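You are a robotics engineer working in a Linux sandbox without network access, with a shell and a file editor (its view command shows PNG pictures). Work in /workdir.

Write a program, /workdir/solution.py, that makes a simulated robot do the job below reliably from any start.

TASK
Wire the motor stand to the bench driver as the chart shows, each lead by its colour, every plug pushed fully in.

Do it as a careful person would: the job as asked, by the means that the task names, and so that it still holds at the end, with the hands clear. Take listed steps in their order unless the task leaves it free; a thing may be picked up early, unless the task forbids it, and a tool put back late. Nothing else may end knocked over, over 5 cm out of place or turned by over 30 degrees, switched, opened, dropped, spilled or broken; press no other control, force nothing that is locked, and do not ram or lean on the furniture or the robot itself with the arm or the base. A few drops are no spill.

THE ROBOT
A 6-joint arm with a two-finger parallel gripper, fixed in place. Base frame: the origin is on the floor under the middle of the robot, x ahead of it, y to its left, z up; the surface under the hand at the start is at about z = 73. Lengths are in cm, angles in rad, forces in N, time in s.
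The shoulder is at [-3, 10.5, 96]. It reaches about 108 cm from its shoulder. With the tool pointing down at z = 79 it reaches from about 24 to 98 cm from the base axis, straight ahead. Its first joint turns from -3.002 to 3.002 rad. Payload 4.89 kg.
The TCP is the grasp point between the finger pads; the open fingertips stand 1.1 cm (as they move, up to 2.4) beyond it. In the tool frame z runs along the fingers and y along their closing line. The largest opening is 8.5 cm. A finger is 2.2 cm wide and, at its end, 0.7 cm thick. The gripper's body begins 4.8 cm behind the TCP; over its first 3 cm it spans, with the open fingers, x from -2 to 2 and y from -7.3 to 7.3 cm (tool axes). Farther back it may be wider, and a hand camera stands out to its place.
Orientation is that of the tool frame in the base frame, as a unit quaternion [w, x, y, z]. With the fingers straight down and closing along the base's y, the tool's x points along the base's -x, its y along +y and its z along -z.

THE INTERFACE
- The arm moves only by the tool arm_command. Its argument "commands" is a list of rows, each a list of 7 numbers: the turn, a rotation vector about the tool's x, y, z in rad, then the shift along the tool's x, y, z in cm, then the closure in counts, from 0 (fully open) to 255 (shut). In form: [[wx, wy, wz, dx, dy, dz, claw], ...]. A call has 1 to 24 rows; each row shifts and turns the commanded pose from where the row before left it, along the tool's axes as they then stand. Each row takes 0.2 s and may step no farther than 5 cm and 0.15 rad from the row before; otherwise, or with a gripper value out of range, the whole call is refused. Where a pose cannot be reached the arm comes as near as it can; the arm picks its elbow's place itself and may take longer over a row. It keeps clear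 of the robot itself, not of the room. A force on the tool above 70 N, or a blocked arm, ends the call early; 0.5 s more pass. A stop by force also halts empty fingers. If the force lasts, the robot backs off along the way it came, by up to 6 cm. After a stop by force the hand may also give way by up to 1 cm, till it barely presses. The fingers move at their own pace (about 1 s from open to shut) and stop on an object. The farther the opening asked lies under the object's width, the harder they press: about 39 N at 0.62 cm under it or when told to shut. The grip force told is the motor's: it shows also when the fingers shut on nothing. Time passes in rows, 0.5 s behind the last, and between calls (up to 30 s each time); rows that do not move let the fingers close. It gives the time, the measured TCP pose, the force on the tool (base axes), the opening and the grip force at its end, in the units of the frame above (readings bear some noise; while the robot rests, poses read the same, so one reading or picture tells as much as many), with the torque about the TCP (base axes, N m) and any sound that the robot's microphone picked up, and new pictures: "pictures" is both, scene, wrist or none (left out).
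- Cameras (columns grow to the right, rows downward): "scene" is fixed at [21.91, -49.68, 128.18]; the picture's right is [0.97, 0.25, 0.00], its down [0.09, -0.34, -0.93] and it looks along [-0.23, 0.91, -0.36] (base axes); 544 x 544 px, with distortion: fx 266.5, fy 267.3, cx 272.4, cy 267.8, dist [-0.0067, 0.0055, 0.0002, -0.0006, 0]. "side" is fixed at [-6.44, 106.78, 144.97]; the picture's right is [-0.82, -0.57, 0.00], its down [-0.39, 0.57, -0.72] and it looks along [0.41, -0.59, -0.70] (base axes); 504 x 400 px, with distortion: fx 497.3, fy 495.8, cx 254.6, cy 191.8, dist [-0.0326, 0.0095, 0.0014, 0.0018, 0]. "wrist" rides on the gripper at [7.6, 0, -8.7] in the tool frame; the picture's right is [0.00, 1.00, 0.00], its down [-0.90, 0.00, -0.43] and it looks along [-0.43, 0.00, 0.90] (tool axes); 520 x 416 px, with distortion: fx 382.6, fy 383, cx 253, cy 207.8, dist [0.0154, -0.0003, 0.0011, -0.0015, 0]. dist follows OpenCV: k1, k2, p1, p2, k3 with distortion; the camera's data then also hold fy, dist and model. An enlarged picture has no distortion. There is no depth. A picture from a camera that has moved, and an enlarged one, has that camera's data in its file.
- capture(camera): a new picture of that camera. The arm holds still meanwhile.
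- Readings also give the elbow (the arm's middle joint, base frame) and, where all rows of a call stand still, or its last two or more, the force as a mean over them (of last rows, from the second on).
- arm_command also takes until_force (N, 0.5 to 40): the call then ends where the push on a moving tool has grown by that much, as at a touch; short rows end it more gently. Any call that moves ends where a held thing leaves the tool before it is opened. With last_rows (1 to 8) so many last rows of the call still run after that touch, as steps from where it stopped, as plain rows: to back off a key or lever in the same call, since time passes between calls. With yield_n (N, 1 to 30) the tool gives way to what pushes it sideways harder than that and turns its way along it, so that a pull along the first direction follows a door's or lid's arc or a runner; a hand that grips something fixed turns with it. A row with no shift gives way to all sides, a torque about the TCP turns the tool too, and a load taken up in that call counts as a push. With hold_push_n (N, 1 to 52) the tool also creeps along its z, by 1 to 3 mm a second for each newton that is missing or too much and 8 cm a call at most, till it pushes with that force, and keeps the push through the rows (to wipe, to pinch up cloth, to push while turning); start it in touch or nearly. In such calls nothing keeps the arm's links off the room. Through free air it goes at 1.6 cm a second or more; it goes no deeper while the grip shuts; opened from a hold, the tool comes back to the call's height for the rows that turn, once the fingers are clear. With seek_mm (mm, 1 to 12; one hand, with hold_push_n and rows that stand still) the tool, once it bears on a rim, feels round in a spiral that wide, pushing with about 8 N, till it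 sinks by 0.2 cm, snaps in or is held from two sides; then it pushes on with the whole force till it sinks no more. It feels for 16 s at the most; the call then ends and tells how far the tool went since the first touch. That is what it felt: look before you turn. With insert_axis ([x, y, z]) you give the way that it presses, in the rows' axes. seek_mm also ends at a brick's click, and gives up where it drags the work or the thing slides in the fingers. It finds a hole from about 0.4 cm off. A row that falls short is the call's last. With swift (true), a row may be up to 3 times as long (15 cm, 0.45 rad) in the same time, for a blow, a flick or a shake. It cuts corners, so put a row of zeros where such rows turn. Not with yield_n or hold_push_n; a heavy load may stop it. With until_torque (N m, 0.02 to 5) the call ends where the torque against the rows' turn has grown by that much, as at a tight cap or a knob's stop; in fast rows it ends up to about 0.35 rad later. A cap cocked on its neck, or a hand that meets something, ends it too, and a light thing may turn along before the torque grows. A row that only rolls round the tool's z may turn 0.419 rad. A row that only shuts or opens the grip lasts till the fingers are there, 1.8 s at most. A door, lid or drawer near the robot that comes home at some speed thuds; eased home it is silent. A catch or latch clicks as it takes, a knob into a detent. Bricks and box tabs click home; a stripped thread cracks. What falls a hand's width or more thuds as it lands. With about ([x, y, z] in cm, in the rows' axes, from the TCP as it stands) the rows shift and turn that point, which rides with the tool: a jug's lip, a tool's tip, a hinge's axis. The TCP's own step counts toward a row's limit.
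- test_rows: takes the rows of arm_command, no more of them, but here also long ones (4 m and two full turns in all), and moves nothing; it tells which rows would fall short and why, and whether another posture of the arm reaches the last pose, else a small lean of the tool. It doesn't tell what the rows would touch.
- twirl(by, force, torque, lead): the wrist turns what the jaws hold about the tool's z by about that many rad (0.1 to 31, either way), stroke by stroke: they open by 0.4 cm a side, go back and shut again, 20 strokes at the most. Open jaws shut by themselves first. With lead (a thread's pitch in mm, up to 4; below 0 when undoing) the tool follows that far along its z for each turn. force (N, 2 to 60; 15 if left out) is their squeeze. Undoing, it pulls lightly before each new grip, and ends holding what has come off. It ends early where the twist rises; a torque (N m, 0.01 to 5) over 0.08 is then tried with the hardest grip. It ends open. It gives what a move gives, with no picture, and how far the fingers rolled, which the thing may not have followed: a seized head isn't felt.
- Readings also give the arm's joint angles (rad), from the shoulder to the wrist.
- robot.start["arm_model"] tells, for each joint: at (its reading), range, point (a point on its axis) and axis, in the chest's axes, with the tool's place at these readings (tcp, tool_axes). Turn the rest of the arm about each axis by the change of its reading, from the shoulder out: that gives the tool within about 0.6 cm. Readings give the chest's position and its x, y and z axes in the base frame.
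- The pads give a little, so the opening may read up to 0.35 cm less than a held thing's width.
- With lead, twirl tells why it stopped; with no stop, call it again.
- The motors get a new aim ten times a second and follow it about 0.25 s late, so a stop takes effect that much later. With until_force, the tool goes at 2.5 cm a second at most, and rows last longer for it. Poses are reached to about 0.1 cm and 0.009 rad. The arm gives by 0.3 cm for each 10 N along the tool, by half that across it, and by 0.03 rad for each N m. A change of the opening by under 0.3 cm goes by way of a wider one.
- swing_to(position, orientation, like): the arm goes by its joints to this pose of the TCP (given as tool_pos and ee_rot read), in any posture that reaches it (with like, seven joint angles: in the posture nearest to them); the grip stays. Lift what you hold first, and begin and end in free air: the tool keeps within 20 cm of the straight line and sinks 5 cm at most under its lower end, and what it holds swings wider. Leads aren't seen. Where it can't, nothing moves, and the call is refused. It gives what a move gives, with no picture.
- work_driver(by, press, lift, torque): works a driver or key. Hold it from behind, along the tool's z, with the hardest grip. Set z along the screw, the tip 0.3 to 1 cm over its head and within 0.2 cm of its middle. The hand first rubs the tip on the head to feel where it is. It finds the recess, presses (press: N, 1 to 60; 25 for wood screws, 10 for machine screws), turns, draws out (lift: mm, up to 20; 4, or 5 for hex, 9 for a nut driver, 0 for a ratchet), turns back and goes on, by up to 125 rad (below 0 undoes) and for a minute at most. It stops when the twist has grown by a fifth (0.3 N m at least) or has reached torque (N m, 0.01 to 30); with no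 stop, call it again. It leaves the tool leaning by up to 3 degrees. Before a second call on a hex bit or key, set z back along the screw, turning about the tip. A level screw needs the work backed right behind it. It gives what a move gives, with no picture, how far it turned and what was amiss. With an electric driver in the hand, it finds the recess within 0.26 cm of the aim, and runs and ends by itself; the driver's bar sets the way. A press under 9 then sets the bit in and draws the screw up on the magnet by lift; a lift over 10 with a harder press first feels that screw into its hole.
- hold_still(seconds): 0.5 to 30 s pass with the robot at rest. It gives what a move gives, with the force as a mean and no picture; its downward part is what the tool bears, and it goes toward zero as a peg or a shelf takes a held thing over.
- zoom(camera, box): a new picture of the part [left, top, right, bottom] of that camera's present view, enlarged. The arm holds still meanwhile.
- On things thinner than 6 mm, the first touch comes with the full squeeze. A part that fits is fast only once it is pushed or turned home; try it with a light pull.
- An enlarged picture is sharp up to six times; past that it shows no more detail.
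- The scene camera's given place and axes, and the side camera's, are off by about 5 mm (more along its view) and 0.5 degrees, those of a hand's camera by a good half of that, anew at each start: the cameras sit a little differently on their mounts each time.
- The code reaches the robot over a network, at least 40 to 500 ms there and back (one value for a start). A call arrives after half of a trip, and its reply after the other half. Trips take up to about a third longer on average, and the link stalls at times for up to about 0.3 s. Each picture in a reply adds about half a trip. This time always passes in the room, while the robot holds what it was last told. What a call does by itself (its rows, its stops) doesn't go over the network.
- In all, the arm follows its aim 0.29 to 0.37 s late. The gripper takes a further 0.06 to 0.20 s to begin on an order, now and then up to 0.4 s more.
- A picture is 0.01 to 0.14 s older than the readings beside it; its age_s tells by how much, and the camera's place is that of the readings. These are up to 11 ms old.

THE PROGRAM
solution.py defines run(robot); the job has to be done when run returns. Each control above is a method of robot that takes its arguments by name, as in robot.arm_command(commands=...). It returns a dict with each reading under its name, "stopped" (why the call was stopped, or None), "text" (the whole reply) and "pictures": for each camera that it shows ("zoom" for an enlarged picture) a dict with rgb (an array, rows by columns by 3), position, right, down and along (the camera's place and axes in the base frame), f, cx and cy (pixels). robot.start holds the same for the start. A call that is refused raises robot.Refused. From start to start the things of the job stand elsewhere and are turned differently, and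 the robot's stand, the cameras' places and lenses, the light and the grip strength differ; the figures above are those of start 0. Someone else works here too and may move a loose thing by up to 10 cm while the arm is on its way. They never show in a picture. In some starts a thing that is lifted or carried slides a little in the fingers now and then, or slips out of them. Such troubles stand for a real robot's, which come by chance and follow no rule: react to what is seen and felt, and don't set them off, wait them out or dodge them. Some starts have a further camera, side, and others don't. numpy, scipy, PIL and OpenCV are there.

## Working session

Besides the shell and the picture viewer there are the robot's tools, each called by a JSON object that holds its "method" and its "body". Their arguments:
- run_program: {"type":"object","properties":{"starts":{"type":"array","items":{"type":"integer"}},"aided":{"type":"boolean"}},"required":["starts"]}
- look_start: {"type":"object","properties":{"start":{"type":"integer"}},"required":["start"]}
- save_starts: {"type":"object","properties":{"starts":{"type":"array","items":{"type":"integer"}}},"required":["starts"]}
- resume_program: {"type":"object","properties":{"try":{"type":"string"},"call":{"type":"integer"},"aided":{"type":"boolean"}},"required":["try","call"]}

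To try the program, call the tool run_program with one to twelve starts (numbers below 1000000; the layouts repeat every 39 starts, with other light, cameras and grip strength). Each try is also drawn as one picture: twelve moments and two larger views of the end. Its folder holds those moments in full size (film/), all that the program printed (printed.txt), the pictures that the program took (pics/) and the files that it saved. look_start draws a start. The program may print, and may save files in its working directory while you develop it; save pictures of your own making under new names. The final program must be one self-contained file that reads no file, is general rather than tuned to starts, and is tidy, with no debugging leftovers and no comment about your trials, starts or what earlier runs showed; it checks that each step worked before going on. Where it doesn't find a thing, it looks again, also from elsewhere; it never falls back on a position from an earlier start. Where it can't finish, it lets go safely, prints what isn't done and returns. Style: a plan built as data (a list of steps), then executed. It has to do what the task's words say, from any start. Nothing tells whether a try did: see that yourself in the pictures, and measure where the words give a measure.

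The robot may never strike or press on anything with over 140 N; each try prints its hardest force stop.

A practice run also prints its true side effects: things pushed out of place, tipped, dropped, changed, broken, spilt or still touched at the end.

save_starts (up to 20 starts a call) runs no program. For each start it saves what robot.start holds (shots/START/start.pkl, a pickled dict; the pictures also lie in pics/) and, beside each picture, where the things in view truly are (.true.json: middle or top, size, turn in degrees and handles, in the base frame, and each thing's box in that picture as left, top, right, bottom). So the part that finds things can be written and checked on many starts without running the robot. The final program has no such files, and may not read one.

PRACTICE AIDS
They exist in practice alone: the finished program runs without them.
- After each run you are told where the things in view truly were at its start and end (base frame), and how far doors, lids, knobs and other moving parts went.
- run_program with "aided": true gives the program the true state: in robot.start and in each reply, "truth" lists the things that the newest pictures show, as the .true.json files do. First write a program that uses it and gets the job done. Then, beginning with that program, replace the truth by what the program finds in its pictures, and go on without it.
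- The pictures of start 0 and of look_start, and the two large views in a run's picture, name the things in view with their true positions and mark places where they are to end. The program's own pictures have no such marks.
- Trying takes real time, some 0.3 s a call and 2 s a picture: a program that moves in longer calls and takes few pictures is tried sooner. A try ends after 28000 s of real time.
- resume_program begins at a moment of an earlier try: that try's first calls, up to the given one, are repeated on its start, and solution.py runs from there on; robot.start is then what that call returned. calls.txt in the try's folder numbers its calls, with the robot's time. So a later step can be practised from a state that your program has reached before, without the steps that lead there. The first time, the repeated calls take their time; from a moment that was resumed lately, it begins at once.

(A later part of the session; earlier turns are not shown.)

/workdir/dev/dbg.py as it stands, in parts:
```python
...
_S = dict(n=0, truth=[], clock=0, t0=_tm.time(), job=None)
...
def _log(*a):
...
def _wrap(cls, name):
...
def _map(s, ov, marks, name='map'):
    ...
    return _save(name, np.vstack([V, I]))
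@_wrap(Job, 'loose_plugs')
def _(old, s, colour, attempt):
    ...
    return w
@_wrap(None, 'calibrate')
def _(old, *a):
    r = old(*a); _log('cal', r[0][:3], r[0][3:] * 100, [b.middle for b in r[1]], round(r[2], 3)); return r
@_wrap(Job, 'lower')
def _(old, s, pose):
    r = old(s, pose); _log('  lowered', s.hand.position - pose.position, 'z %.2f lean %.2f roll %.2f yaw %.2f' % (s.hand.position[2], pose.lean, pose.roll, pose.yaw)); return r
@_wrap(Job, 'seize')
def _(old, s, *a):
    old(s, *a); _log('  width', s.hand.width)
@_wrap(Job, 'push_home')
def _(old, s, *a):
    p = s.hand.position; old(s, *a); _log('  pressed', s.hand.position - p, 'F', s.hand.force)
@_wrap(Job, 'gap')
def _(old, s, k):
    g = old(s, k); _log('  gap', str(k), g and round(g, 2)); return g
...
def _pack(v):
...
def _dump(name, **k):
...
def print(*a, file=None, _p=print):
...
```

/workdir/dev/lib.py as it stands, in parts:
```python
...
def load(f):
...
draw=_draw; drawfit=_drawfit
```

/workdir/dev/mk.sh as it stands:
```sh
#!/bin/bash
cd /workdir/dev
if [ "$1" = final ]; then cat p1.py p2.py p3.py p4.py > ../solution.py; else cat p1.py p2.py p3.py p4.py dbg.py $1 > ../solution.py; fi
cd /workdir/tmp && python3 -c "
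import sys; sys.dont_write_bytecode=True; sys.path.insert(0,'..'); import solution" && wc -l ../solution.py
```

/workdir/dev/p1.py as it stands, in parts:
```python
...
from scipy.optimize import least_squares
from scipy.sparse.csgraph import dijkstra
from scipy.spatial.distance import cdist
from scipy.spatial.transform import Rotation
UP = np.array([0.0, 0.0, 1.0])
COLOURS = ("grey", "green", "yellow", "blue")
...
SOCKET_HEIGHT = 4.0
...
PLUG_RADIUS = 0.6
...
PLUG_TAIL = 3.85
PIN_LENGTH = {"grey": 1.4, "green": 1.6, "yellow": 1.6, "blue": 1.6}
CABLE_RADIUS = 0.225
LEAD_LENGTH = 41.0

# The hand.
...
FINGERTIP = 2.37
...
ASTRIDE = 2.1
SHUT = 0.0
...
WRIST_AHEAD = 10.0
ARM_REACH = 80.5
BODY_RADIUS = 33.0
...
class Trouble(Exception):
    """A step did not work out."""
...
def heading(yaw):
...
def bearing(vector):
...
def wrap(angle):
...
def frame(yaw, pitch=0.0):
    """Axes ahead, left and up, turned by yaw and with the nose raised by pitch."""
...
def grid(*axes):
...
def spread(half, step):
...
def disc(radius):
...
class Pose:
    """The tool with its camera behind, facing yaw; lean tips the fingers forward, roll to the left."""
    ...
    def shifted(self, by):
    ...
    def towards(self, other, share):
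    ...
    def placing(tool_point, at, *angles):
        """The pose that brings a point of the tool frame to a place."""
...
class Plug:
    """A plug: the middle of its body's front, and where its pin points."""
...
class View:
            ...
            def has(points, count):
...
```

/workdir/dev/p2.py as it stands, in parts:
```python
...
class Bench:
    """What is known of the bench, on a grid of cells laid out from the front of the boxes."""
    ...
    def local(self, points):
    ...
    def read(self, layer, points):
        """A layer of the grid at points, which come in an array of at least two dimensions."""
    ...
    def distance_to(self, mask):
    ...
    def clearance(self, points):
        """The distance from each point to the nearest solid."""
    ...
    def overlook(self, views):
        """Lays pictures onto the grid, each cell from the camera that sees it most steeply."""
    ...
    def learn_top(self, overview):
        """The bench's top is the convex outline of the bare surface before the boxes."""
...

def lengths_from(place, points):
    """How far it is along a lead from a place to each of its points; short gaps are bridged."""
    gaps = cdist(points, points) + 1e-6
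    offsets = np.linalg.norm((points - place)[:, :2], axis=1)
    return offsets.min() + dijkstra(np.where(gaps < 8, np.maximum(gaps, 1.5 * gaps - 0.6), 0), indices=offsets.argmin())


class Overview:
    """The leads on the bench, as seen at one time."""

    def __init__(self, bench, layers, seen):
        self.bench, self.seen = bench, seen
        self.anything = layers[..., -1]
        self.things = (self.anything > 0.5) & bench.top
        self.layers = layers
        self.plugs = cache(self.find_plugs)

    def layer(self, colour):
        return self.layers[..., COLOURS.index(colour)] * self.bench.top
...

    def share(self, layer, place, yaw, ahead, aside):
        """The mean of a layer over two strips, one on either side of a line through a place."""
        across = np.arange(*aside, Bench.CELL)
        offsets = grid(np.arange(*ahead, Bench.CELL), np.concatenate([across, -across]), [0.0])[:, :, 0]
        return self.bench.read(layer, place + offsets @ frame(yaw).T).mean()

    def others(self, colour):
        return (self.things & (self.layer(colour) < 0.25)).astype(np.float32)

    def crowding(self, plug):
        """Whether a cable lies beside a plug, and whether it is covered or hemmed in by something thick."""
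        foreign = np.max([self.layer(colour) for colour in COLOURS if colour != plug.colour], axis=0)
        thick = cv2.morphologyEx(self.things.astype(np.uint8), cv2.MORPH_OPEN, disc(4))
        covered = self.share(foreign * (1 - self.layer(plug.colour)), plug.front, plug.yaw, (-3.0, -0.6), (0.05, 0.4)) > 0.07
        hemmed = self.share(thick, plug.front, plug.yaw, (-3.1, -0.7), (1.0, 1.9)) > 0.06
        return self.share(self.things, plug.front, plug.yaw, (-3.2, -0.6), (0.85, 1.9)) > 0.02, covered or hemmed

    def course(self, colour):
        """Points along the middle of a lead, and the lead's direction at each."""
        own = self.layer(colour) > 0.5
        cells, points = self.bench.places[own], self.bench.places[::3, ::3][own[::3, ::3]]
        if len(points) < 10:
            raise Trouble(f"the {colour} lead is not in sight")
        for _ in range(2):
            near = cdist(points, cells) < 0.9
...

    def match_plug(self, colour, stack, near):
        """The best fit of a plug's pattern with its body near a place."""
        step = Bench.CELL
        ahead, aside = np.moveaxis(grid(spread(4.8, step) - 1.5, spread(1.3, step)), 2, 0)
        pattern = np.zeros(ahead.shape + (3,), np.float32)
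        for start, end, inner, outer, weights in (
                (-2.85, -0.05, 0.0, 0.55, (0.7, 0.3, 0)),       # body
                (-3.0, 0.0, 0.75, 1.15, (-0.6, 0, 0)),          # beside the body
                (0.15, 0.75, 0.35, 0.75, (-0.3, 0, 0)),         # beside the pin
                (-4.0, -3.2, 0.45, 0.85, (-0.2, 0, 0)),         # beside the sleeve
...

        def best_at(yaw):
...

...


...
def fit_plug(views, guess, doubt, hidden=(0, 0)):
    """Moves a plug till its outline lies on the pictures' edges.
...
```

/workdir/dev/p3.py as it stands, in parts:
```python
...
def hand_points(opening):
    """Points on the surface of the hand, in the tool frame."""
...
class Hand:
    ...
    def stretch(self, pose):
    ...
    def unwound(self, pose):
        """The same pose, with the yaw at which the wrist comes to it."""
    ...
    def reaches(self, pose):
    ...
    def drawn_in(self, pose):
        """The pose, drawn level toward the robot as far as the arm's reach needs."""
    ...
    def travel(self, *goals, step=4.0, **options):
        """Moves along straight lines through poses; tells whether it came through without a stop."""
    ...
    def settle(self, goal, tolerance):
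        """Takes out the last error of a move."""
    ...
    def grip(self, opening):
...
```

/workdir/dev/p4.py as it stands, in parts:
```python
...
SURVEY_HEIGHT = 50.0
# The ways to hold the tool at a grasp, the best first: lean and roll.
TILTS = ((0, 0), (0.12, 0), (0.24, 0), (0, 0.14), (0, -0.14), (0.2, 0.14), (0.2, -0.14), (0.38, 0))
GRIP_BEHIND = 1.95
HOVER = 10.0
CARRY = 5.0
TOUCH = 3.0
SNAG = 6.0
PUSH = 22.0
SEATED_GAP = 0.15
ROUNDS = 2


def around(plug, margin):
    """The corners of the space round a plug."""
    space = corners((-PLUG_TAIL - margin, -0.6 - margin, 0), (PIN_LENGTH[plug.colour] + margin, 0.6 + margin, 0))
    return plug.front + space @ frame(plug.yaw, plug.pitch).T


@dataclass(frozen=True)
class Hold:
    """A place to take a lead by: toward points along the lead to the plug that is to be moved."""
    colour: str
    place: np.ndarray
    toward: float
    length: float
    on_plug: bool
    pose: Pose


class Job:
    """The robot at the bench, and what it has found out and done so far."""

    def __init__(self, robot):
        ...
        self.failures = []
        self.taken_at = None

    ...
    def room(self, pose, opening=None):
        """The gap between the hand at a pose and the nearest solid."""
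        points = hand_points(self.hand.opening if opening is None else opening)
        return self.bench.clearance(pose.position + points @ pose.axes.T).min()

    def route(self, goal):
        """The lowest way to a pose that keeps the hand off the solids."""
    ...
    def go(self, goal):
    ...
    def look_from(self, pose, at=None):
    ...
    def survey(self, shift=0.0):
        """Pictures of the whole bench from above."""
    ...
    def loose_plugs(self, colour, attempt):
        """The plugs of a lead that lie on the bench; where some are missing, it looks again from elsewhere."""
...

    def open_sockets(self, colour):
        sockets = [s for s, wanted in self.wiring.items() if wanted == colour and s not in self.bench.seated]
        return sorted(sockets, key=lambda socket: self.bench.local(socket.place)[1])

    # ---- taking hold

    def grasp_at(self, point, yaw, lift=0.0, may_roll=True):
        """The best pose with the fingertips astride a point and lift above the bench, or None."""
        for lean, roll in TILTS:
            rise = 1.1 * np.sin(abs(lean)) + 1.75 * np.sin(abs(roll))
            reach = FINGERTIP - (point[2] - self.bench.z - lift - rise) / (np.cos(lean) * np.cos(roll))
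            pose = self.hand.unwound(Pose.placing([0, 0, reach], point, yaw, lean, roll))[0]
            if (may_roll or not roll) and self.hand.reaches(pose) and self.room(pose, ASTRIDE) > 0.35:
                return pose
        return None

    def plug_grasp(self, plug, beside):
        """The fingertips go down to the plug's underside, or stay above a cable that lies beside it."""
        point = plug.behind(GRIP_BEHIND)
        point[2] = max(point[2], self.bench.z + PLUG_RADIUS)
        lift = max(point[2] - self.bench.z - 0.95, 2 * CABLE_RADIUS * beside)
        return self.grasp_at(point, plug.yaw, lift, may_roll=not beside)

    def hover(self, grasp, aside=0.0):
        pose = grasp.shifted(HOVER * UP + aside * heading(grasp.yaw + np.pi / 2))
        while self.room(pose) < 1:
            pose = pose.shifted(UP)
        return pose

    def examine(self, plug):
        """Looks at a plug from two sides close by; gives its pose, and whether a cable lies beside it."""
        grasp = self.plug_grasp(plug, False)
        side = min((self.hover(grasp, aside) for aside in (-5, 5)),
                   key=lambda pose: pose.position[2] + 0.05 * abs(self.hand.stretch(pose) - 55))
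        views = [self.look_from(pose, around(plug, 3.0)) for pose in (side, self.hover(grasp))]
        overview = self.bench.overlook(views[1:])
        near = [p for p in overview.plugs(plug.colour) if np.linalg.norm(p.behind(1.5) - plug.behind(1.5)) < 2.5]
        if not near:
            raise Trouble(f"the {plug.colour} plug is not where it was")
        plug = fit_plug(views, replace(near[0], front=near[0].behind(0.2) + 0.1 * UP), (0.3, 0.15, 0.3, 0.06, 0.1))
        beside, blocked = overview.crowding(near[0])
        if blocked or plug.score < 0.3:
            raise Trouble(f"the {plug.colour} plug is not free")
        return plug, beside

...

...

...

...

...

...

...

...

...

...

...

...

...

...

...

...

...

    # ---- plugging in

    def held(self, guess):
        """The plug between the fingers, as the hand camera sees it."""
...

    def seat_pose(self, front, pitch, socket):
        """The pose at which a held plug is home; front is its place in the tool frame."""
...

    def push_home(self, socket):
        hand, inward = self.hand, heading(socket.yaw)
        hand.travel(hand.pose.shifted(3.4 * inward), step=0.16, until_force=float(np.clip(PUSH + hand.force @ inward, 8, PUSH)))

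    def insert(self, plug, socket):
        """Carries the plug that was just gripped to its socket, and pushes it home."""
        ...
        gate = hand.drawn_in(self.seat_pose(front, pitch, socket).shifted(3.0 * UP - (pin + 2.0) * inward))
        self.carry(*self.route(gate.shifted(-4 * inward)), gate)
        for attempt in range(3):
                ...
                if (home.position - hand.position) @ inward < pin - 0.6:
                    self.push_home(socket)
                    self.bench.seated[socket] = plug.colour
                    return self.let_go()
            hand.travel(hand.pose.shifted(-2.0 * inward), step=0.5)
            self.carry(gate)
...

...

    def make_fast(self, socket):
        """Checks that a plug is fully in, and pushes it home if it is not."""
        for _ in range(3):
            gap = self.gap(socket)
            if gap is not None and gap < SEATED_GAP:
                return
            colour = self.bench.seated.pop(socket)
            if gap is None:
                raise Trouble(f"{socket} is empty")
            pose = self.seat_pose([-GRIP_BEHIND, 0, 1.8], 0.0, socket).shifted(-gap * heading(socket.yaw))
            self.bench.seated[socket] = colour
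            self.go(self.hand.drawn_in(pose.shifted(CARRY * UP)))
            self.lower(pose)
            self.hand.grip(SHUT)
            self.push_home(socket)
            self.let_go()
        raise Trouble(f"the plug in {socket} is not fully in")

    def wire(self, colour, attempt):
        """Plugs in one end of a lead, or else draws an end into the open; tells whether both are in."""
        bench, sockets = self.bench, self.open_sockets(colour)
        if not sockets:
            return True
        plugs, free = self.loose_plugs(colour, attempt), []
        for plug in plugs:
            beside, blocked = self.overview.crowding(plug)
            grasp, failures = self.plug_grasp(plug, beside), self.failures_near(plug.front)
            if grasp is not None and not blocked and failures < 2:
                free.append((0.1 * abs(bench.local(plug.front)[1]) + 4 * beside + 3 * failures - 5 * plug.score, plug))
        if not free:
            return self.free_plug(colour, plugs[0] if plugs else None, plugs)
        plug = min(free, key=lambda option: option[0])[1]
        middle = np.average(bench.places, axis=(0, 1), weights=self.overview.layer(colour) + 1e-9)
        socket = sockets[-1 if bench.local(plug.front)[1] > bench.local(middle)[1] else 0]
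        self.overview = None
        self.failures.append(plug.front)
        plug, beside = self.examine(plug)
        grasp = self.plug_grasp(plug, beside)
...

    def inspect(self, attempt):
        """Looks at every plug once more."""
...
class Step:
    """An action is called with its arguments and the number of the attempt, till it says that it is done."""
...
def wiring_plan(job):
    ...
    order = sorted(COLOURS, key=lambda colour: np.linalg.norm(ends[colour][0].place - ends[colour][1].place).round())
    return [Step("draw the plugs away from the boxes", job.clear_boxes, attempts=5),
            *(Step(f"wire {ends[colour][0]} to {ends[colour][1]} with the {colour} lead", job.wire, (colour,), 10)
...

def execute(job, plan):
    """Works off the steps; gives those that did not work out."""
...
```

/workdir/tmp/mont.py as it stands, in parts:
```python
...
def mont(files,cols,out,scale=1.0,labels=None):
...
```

```bash
cd /workdir/dev; mkdir -p old; cp p2.py p4.py dbg.py old/; python3 - <<'EOF'
s=open('p2.py').read()
a=s.index("def lengths_from(");b=s.index("class Overview:")
s=s[:a]+s[b:]
a=s.index("    def share(self, layer");b=s.index("    def match_plug(")
s=s[:a]+'''    def others(self, colour):
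        return self.things & (self.layer(colour) < 0.25)

    def find_lumps(self, colour):
        """What is thicker than a cable, and no part of this lead."""
        return cv2.morphologyEx(self.others(colour).astype(np.uint8), cv2.MORPH_OPEN, disc(4)) > 0

    def finger_place(self, colour, point, yaw, side):
        """How far to one side of a plug a fingertip finds bare bench, with nothing but cable between, or None."""
        aside = np.arange(0.85, 3.6, Bench.CELL)
        places = point + grid(spread(1.2, Bench.CELL), side * aside, [0.0])[:, :, 0] @ frame(yaw).T
        things, lumps = (self.bench.read(layer, places).mean(axis=0) for layer in (self.things, self.lumps(colour)))
        for edge in (ASTRIDE / 2, 0.9, 1.3, 1.55, 1.8, 2.05, 2.3):
            if things[(aside > edge - 0.1) & (aside < edge + 0.85)].mean() < 0.025 and lumps[aside < edge + 1.1].mean() < 0.04:
                return edge
        return None

'''+s[b:]
s=s.replace("        self.plugs = cache(self.find_plugs)\n","        self.plugs = cache(self.find_plugs)\n        self.lumps = cache(self.find_lumps)\n")
open('p2.py','w').write(s)
s=open('p1.py').read()
s=s.replace("from scipy.sparse.csgraph import dijkstra\n","").replace("CABLE_RADIUS = 0.225\nLEAD_LENGTH = 41.0\n","")
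open('p1.py','w').write(s)

s=open('p4.py').read()
a=s.index("# The ways to hold the tool");b=s.index("def around(")
s=s[:a]+'''# The ways to hold the tool at a grasp, the best first: lean and roll.
TILTS = ((0, 0), (0.12, 0), (0.24, 0), (0, 0.14), (0, -0.14), (0.2, 0.14), (0.2, -0.14), (0.38, 0), (-0.2, 0), (-0.38, 0))
# Where a plug is gripped to be plugged in, and where else if it is only to be moved.
GRIP_BEHIND = 1.95
OTHER_GRIPS = (1.2, 0.5, 2.6)
# The hand's way as it lays down a hanging lead: its distance from where the far plug lands, and its height.
LAYING_WAY = ((6, 43), (6, 40), (10, 36), (17, 30), (25, 21), (31, 11))
LAID_SPANS = (36.0, 31.0)
TETHER = 30.0
HOVER = 10.0
CARRY = 5.0
TOUCH = 3.0
SNAG = 7.0
PUSH = 25.0
SEATED_GAPS = (0.07, 0.1, 0.15)
ROUNDS = 3


'''+s[b:]
a=s.index("@dataclass(frozen=True)\nclass Hold");b=s.index("class Job:")
s=s[:a]+'''@dataclass(frozen=True)
class Grasp:
    """How the hand takes a plug. It is true if the plug can be plugged in just as it is then held."""
    pose: Pose
    opening: float
    true: bool


'''+s[b:]
s=s.replace('''        points = hand_points(self.hand.opening if opening is None else opening)
''','''        points = hand_points(self.hand.opening if opening is None else opening)
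        if opening is None and self.put_back_at is not None:
            points = np.vstack([points, PIN_IN_HAND])
''').replace("self.taken_at","self.put_back_at")
s=s.replace("TETHER = 30.0\n","TETHER = 30.0\nPIN_IN_HAND = (-3.6, 0.0, 2.0)\n")
a=s.index("    # ---- taking hold");b=s.index("    # ---- plugging in")
s=s[:a]+'''    # ---- taking hold

    def grasp_at(self, point, yaw, opening=ASTRIDE, lift=0.0):
        """The best pose with the fingertips astride a point and lift above the bench, or None."""
        for lean, roll in TILTS:
            rise = 1.1 * np.sin(abs(lean)) + 1.75 * np.sin(abs(roll))
            reach = FINGERTIP - (point[2] - self.bench.z - lift - rise) / (np.cos(lean) * np.cos(roll))
            pose = self.hand.unwound(Pose.placing([0, 0, reach], point, yaw, lean, roll))[0]
            if (opening <= ASTRIDE or not roll) and self.hand.reaches(pose) and self.room(pose, opening) > 0.35:
                return pose
        return None

    def plug_grasp(self, plug, overview=None):
        """The best grasp of a plug, or None; what lies round the plug is heeded if an overview is given."""
        grasps = []
        for behind in (GRIP_BEHIND, *OTHER_GRIPS):
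            point = plug.behind(behind)
            point[2] = max(point[2], self.bench.z + PLUG_RADIUS)
            left, right = (overview.finger_place(plug.colour, point, plug.yaw, side) if overview else ASTRIDE / 2
                           for side in (1, -1))
            if left is None or right is None:
                continue
            # With a cable between them, the fingertips stay a little higher, so that it slips under the plug.
            alone = max(left, right) <= ASTRIDE / 2
            lift = max(point[2] - self.bench.z - 0.95, 0 if alone else 0.2)
            pose = self.grasp_at(point + (left - right) / 2 * heading(plug.yaw + np.pi / 2), plug.yaw, left + right, lift)
            if pose is not None:
                true = behind == GRIP_BEHIND and lift == 0 and pose.lean >= 0 and abs(plug.pitch) < 0.15
                grasps.append(Grasp(pose, left + right, true))
        return min(grasps, default=None,
                   key=lambda g: (not g.true, max(g.opening, ASTRIDE) + 2 * abs(g.pose.lean) + 4 * abs(g.pose.roll)))

    def free_plugs(self, colour, attempt):
        """The loose plugs of a lead that the hand can take, and has not failed at twice."""
        return [plug for plug in self.loose_plugs(colour, attempt)
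                if self.failures_near(plug.front) < 2 and self.plug_grasp(plug, self.overview)]

    def failures_near(self, place):
        return sum(np.linalg.norm((place - failed)[:2]) < 2.5 for failed in self.failures)

    def hover(self, pose, aside=0.0):
        pose = pose.shifted(HOVER * UP + aside * heading(pose.yaw + np.pi / 2))
        while self.room(pose) < 1:
            pose = pose.shifted(UP)
        return pose

    def examine(self, plug):
        """Looks at a plug from two sides close by; gives its exact pose, and its grasp."""
        self.failures.append(plug.front)
        above = replace(self.plug_grasp(plug, self.overview).pose, roll=0.0)
        side = min((self.hover(above, aside) for aside in (-5, 5)),
                   key=lambda pose: pose.position[2] + 0.05 * abs(self.hand.stretch(pose) - 55))
        views = [self.look_from(pose, around(plug, 3.0)) for pose in (side, self.hover(above))]
        overview = self.bench.overlook(views[1:])
        near = [p for p in overview.plugs(plug.colour) if np.linalg.norm(p.behind(1.5) - plug.behind(1.5)) < 2.5]
        if not near:
            raise Trouble(f"the {plug.colour} plug is not where it was")
        plug = fit_plug(views, replace(near[0], front=near[0].behind(0.2) + 0.1 * UP), (0.3, 0.15, 0.3, 0.06, 0.1))
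        grasp = self.plug_grasp(plug, overview)
        if grasp is None or plug.score < 0.3:
            raise Trouble(f"the {plug.colour} plug is not free")
        return plug, grasp

    def seize(self, grasp):
        """Brings the fingertips down to a plug and grips it; checks that it is a plug that they hold."""
        hand, above = self.hand, grasp.pose.shifted(1.6 * UP)
        hand.opening = grasp.opening
        hand.travel(above.shifted(2 * UP), above, step=2.0)
        hand.settle(above, 0.2)
        hand.travel(grasp.pose.shifted(-0.05 * UP), step=0.16, until_force=TOUCH)
        if hand.position[2] - grasp.pose.position[2] > 0.45:
            raise Trouble("the fingers land on something")
        hand.grip(SHUT)
        if not 1.05 < hand.width < (1.36 if grasp.true else 1.8):
            raise Trouble(f"the fingers shut to {hand.width:.2f} cm")

    def seize_seated(self, socket, gap):
        pose = self.seat_pose([-GRIP_BEHIND, 0, 1.8], 0.0, socket).shifted(-gap * heading(socket.yaw))
        self.go(self.hand.drawn_in(pose.shifted(CARRY * UP)))
        self.seize(Grasp(pose, ASTRIDE, True))

    def carry(self, *goals):
        """Moves the held plug through poses, and stops if its lead catches."""
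        if not self.hand.travel(*goals, step=2.0, until_force=SNAG):
            raise Trouble("the lead caught" if self.hand.width > 0.7 else "the plug slipped out")

    def lift(self, by):
        self.carry(self.hand.drawn_in(self.hand.pose.shifted(by * UP)))

    def let_go(self):
        """Opens the fingers, and lifts them clear."""
        hand = self.hand
        if hand.opening == SHUT:
            hand.grip(ASTRIDE)
        self.put_back_at = None
        hand.travel(hand.drawn_in(hand.pose.shifted(max(self.bench.z + 11 - hand.position[2], 0) * UP)), step=1.5)
        hand.opening = ASTRIDE

    def put_down(self, pose):
        self.carry(*self.route(pose.shifted(2.5 * UP)))
        self.hand.travel(self.hand.unwound(pose)[0].shifted(-0.1 * UP), step=0.25, until_force=TOUCH)
        self.let_go()

    # ---- bringing plugs into the open

    def comfort(self, colour):
        """For each cell of the bench, how well it suits a plug that is to be taken up from there."""
        bench, hand = self.bench, self.hand
        ahead, left, _ = np.moveaxis(bench.local(bench.places), 2, 0)
        from_edge = bench.distance_to(~bench.top)
        from_waist, from_base = (np.linalg.norm((bench.places - axis)[..., :2], axis=2) for axis in (hand.waist, 0))
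        comfort = (2.0 * np.minimum(bench.distance_to(self.overview.others(colour)), 3.5)
                   + 2.0 * np.minimum(from_edge, 6)
                   + 2.0 * np.minimum(bench.clearance(bench.places), 8)
                   + 0.25 * np.minimum(np.hypot(left, 2 * np.minimum(ahead + 15, 0)), 18)
                   - np.maximum(from_waist - ARM_REACH - WRIST_AHEAD, 0) - np.maximum(BODY_RADIUS + 2 - from_base, 0))
        return (comfort * (from_edge > 2.5)).astype(np.float32)

    def resting(self, held, place, yaw):
        """The pose that puts a plug down at a place as it is held, or None if it could not be taken up again."""
        pose = replace(held, position=np.append(place[:2], held.position[2]), yaw=yaw)
        if self.hand.reaches(pose) and self.room(pose, ASTRIDE) > 0.5 and self.grasp_at(place, yaw) is not None:
            return pose
        return None

    def set_aside(self, plug, grasp):
        """Moves a plug to a clear place near by."""
        bench = self.bench
        places = bench.places[::5, ::5].reshape(-1, 3)
        pivot, distances = plug.behind(16), np.linalg.norm(places - plug.behind(GRIP_BEHIND), axis=1)
        merit = (self.comfort(plug.colour)[::5, ::5].ravel() - 0.2 * distances - 100 * (distances < 2.5)
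                 - 0.3 * np.abs(np.linalg.norm(places - pivot, axis=1) - 14))
        for socket in self.filled_sockets(plug.colour):
            merit -= 100 * (np.linalg.norm(places - socket.place + PLUG_TAIL * heading(socket.yaw), axis=1) > TETHER)
        rests = (self.resting(grasp.pose, places[k], bearing(places[k] - pivot)) for k in np.argsort(-merit)[:1000])
        rest = next((pose for pose in rests if pose is not None), None)
        if rest is None:
            raise Trouble(f"there is no room for the {plug.colour} plug")
        self.take(grasp)
        self.lift(3)
        self.put_down(rest)

    def laying_way(self, colour, held):
        """The poses that lift a whole lead by one plug, and lay it down where both plugs lie clear."""
        bench, hand = self.bench, self.hand
        comfort, from_lumps = self.comfort(colour), bench.distance_to(self.overview.lumps(colour))
        places = bench.places[::10, ::10][comfort[::10, ::10] > 0]
        options = [(yaw, span) for yaw in np.arange(0, 2 * np.pi, 0.1) for span in LAID_SPANS]
        merits = []
        for yaw, span in options:
            line = places[:, None] - np.outer(np.linspace(0, span, 19), heading(yaw))
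            merits.append(bench.read(comfort, line[:, [0, -1]]).sum(axis=1) + 0.4 * span - 0.7 * abs(wrap(yaw - held.yaw))
                          + 2 * np.minimum(bench.read(from_lumps, line).min(axis=1), 2.5)
                          - 0.08 * np.linalg.norm(places - held.position, axis=1))
        for option, k in zip(*np.unravel_index(np.argsort(-np.ravel(merits))[:4000], np.shape(merits))):
            yaw, span = options[option]
            landing = places[k] - span * heading(yaw)
            way = [replace(held, position=landing + min(out, span) * heading(yaw) + up * UP, yaw=yaw) for out, up in LAYING_WAY]
            if not hand.reaches(way[0]):
                continue
            rest = self.resting(held, places[k], yaw)
            if rest is not None and self.grasp_at(landing, yaw + np.pi) is not None:
                return [hand.unwound(hand.drawn_in(pose))[0] for pose in way] + [rest]
        raise Trouble(f"there is no room for the {colour} lead")

    def lay(self, way):
        self.lift(4)
        bend = self.hand.pose.towards(way[0], 0.3)
        self.carry(*self.route(self.hand.drawn_in(bend.shifted((self.bench.z + 26 - bend.position[2]) * UP))), *way[:-1])
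        self.put_down(way[-1])

    def take(self, grasp):
        self.overview = None
        self.seize(grasp)
        self.put_back_at = grasp.pose

    def lay_anew(self, colour, free):
        """Lays a lead down anew, by a free plug or else by its seated one."""
        if free:
            _, grasp = self.examine(free[0])
            way = self.laying_way(colour, grasp.pose)
            self.take(grasp)
        elif self.filled_sockets(colour):
            socket = self.filled_sockets(colour)[0]
            way = self.laying_way(colour, Pose(socket.place + (FINGERTIP - SOCKET_HEIGHT) * UP, socket.yaw))
            self.unplug(socket, way[-1])
        else:
            self.failures.clear()
            raise Trouble(f"neither plug of the {colour} lead can be gripped")
        self.lay(way)
        self.failures.clear()

    def unplug(self, socket, rest):
        hand, self.overview = self.hand, None
        self.seize_seated(socket, 0.0)
        if not hand.travel(hand.pose.shifted(-3.5 * heading(socket.yaw)), step=0.3, until_force=PUSH):
            raise Trouble(f"the plug in {socket} does not come out")
        del self.bench.seated[socket]
        self.put_back_at = rest

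    def lay_out(self, attempt):
        """Lays anew a loose lead that has a plug out of sight or out of the hand's reach; tells if none has."""
        loose = [colour for colour in COLOURS if not self.filled_sockets(colour)]
        for colour in sorted(loose, key=lambda colour: len(self.loose_plugs(colour, attempt))):
            free = self.free_plugs(colour, attempt)
            if free and sum(self.plug_grasp(plug) is not None for plug in self.loose_plugs(colour, attempt)) < 2:
                self.lay_anew(colour, free)
                return False
        return True

'''+s[b:]
s=s.replace('''        return sorted(sockets, key=lambda socket: self.bench.local(socket.place)[1])
''','''        return sorted(sockets, key=lambda socket: self.bench.local(socket.place)[1])

    def filled_sockets(self, colour):
        return [socket for socket, there in self.bench.seated.items() if there == colour]
''')
s=s.replace('''        hand, inward = self.hand, heading(socket.yaw)
        hand.travel(hand.pose.shifted(3.4 * inward), step=0.16, until_force=float(np.clip(PUSH + hand.force @ inward, 8, PUSH)))
''','''        """Pushes the held plug in, and lets go of it while still bearing on it lightly."""
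        hand, inward = self.hand, heading(socket.yaw)
        hand.travel(hand.pose.shifted(3.4 * inward), step=0.16, until_force=PUSH)
        hand.travel(hand.pose.shifted(0.25 * inward))
        self.let_go()
''')
s=s.replace('''                    self.push_home(socket)
                    self.bench.seated[socket] = plug.colour
                    return self.let_go()
''','''                    self.bench.seated[socket] = plug.colour
                    return self.push_home(socket)
''').replace("gate.shifted(-4 * inward)","gate.shifted(-1.5 * inward)")
a=s.index("    def make_fast(");b=s.index("    def inspect(")
s=s[:a]+'''    def make_fast(self, socket):
        """Checks that a plug is fully in, and pushes it home if it is not."""
        for allowed in SEATED_GAPS:
            gap = self.gap(socket)
            if gap is None:
                del self.bench.seated[socket]
                raise Trouble(f"{socket} is empty")
            if gap < allowed:
                return
            self.seize_seated(socket, gap)
            self.push_home(socket)
        raise Trouble(f"the plug in {socket} is not fully in")

    def wire(self, colour, attempt):
        """Plugs in one end of a lead, or else brings an end into the open; tells whether both are in."""
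        bench, sockets = self.bench, self.open_sockets(colour)
        if not sockets:
            return True
        free = self.free_plugs(colour, attempt)
        if len(free) < len(sockets):
            self.lay_anew(colour, free)
            return False
        comfort = bench.read(self.comfort(colour), np.array([plug.behind(GRIP_BEHIND) for plug in free]))
        plug = free[np.argmin(comfort)]
        leftmost = bench.local(plug.front)[1] >= max(bench.local(other.front)[1] for other in free)
        socket = sockets[-1 if leftmost else 0]
        plug, grasp = self.examine(plug)
        if not grasp.true:
            self.set_aside(plug, grasp)
            return False
        self.take(grasp)
        self.insert(plug, socket)
        self.failures.clear()
        self.make_fast(socket)
        return not self.open_sockets(colour)

'''+s[b:]
s=s.replace("if self.put_back_at is not None and hand.width > 0.1:","if self.put_back_at is not None and hand.width > 0.7:")
a=s.index('    return [Step("draw the plugs away');b=s.index("def execute(")
s=s[:a]+'''    plan = []
    for colour in order:
        plan += [Step("bring the loose plugs into the open", job.lay_out, attempts=4),
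                 Step(f"wire {ends[colour][0]} to {ends[colour][1]} with the {colour} lead", job.wire, (colour,), 9)]
    return plan + [Step("check that every plug is fully in", job.inspect, attempts=8)]


'''+s[b:]
s=s.replace('''        if not self.hand.travel(*goals, step=2.0, until_force=SNAG):
            raise Trouble("the lead caught" if self.hand.width > 0.7 else "the plug slipped out")''','''        through = self.hand.travel(*goals, step=2.0, until_force=SNAG)
        if self.hand.width < 0.7:
            raise Trouble("the plug slipped out")
        if not through:
            raise Trouble("the lead caught")''')
open('p4.py','w').write(s)

s=open('dbg.py').read()
a=s.index("@_wrap(Job, 'loose_plugs')");b=s.index("@_wrap(None, 'calibrate')")
s=s[:a]+'''def _marks(s):
    ov, M, T = s.overview, [], []
    for c in COLOURS:
        for p in ov.plugs(c)[:len(s.open_sockets(c))]:
            g = s.plug_grasp(p, ov); t = f'{p.score:.2f}' + ('G' if s.plug_grasp(p) is None else 'X' if g is None else '' if g.true else f'o{g.opening:.1f}')
            M.append((p, t, (255, 255, 0))); T.append(f'{c[:4]}{s.bench.local(p.front)[:2].round().astype(int).tolist()}{t[4:]}')
    return M, ' '.join(T).replace(', ', ',')
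@_wrap(Job, 'free_plugs')
def _(old, s, colour, attempt):
    P = old(s, colour, attempt)
    if _S.get('ov') is not s.overview:
        _S['ov'] = s.overview; M, T = _marks(s); n = _map(s, s.overview, M); _dump(f'map{n:03d}', views=[_pack(v) for v in _S['views']]); _log(f'map#{n}', T)
    return P
@_wrap(Job, 'laying_way')
def _(old, s, c, held):
    t = _tm.time(); w = old(s, c, held); L = s.bench.local
    _log('RELAY', c, 'from', L(held.position)[:2].round(), 'landing', L(w[0].position - 6 * heading(w[0].yaw))[:2].round(), 'rest', L(w[-1].position)[:2].round(), '%.1fs' % (_tm.time() - t)); return w
@_wrap(Job, 'set_aside')
def _(old, s, p, g):
    _log('ASIDE', p.colour, s.bench.local(p.behind(2))[:2].round()); old(s, p, g); _log('  put at', s.bench.local(s.hand.position)[:2].round())
@_wrap(Job, 'unplug')
def _(old, s, k, r):
    _log('UNPLUG', str(k)); old(s, k, r)
'''+s[b:]
a=s.index("@_wrap(Job, 'lower')");b=s.index("@_wrap(Job, 'gap')")
s=s[:a]+'''@_wrap(Job, 'seize')
def _(old, s, g):
    try: old(s, g)
    finally: _log('  seize', s.hand.position - g.pose.position, 'z %.2f lean %.2f roll %.2f yaw %.2f open %.2f width %.2f' % (s.hand.position[2], g.pose.lean, g.pose.roll, g.pose.yaw, g.opening, s.hand.width))
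@_wrap(Job, 'push_home')
def _(old, s, *a):
    p = s.hand.position; old(s, *a); _log('  pressed', (s.hand.position - p)[:2])
'''+s[b:]
open('dbg.py','w').write(s)
EOF
cat > t11.py <<'EOF'
from lib import *
class R:
    start=pickle.load(open('../shots/0/start.pkl','rb'))
ims=[];lab=[]
for k in (1,2,12,30,36,20):
    D=load(f'../runs/013_start{k}/survey.pkz'); j=Job(R); j.hand.opening=ASTRIDE; b=j.bench=D['bench']; t=time.time(); b.learn_top(b.overlook(D['views'])); ov=j.overview=b.overlook(D['views']); marks=[]; L=b.local
    for c in COLOURS:
        P=ov.plugs(c)[:2]; G=[j.plug_grasp(p,ov) for p in P]
        for p,g in zip(P,G): marks.append((p,('G' if j.plug_grasp(p) is None else 'X' if g is None else '' if g.true else f'o{g.opening:.1f}'),(255,255,0)))
        F=[g for g in G if g]
        if len(F)==1:
            t1=time.time(); w=j.laying_way(c,F[0].pose); land=w[0].position-6*heading(w[0].yaw)
            print(k,c,L(land)[:2],L(w[-1].position)[:2],'%.1fs'%(time.time()-t1))
            marks+=[(Plug('',land+2*-heading(w[0].yaw),w[0].yaw+np.pi),c+' land',(0,0,255)),(Plug('',w[-1].position+2*heading(w[0].yaw),w[-1].yaw),c+' rest',(0,255,0))]
    ims.append(draw(ov,marks)[20:]); lab.append(f'{k}')
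mont(ims,3,'../tmp/m1.png',0.7,lab)
EOF
./mk.sh && time python3 t11.py
```

```text
1453 ../solution.py
1 green [-14.63 -18.9 ] [-12.  17.] 4.3s
2 grey [-9.46 18.  ] [-10. -18.] 1.9s
2 green [-11.46  18.  ] [-12. -18.] 1.5s
12 green [ -8.32 -16.69] [-13.  19.] 1.6s
30 green [ -8.93 -14.98] [-10.  21.] 1.0s
30 yellow [-12.74  11.36] [ -6. -24.] 1.1s
36 grey [-13.28 -19.69] [-18.  16.] 1.5s
36 green [-14.86 -19.98] [-16.  16.] 1.8s
36 yellow [-17.8    8.35] [-11. -27.] 1.2s
20 green [-13.86  17.76] [-18. -18.] 1.9s
real	1m22.455s
user	0m59.356s
sys	0m20.568s
```

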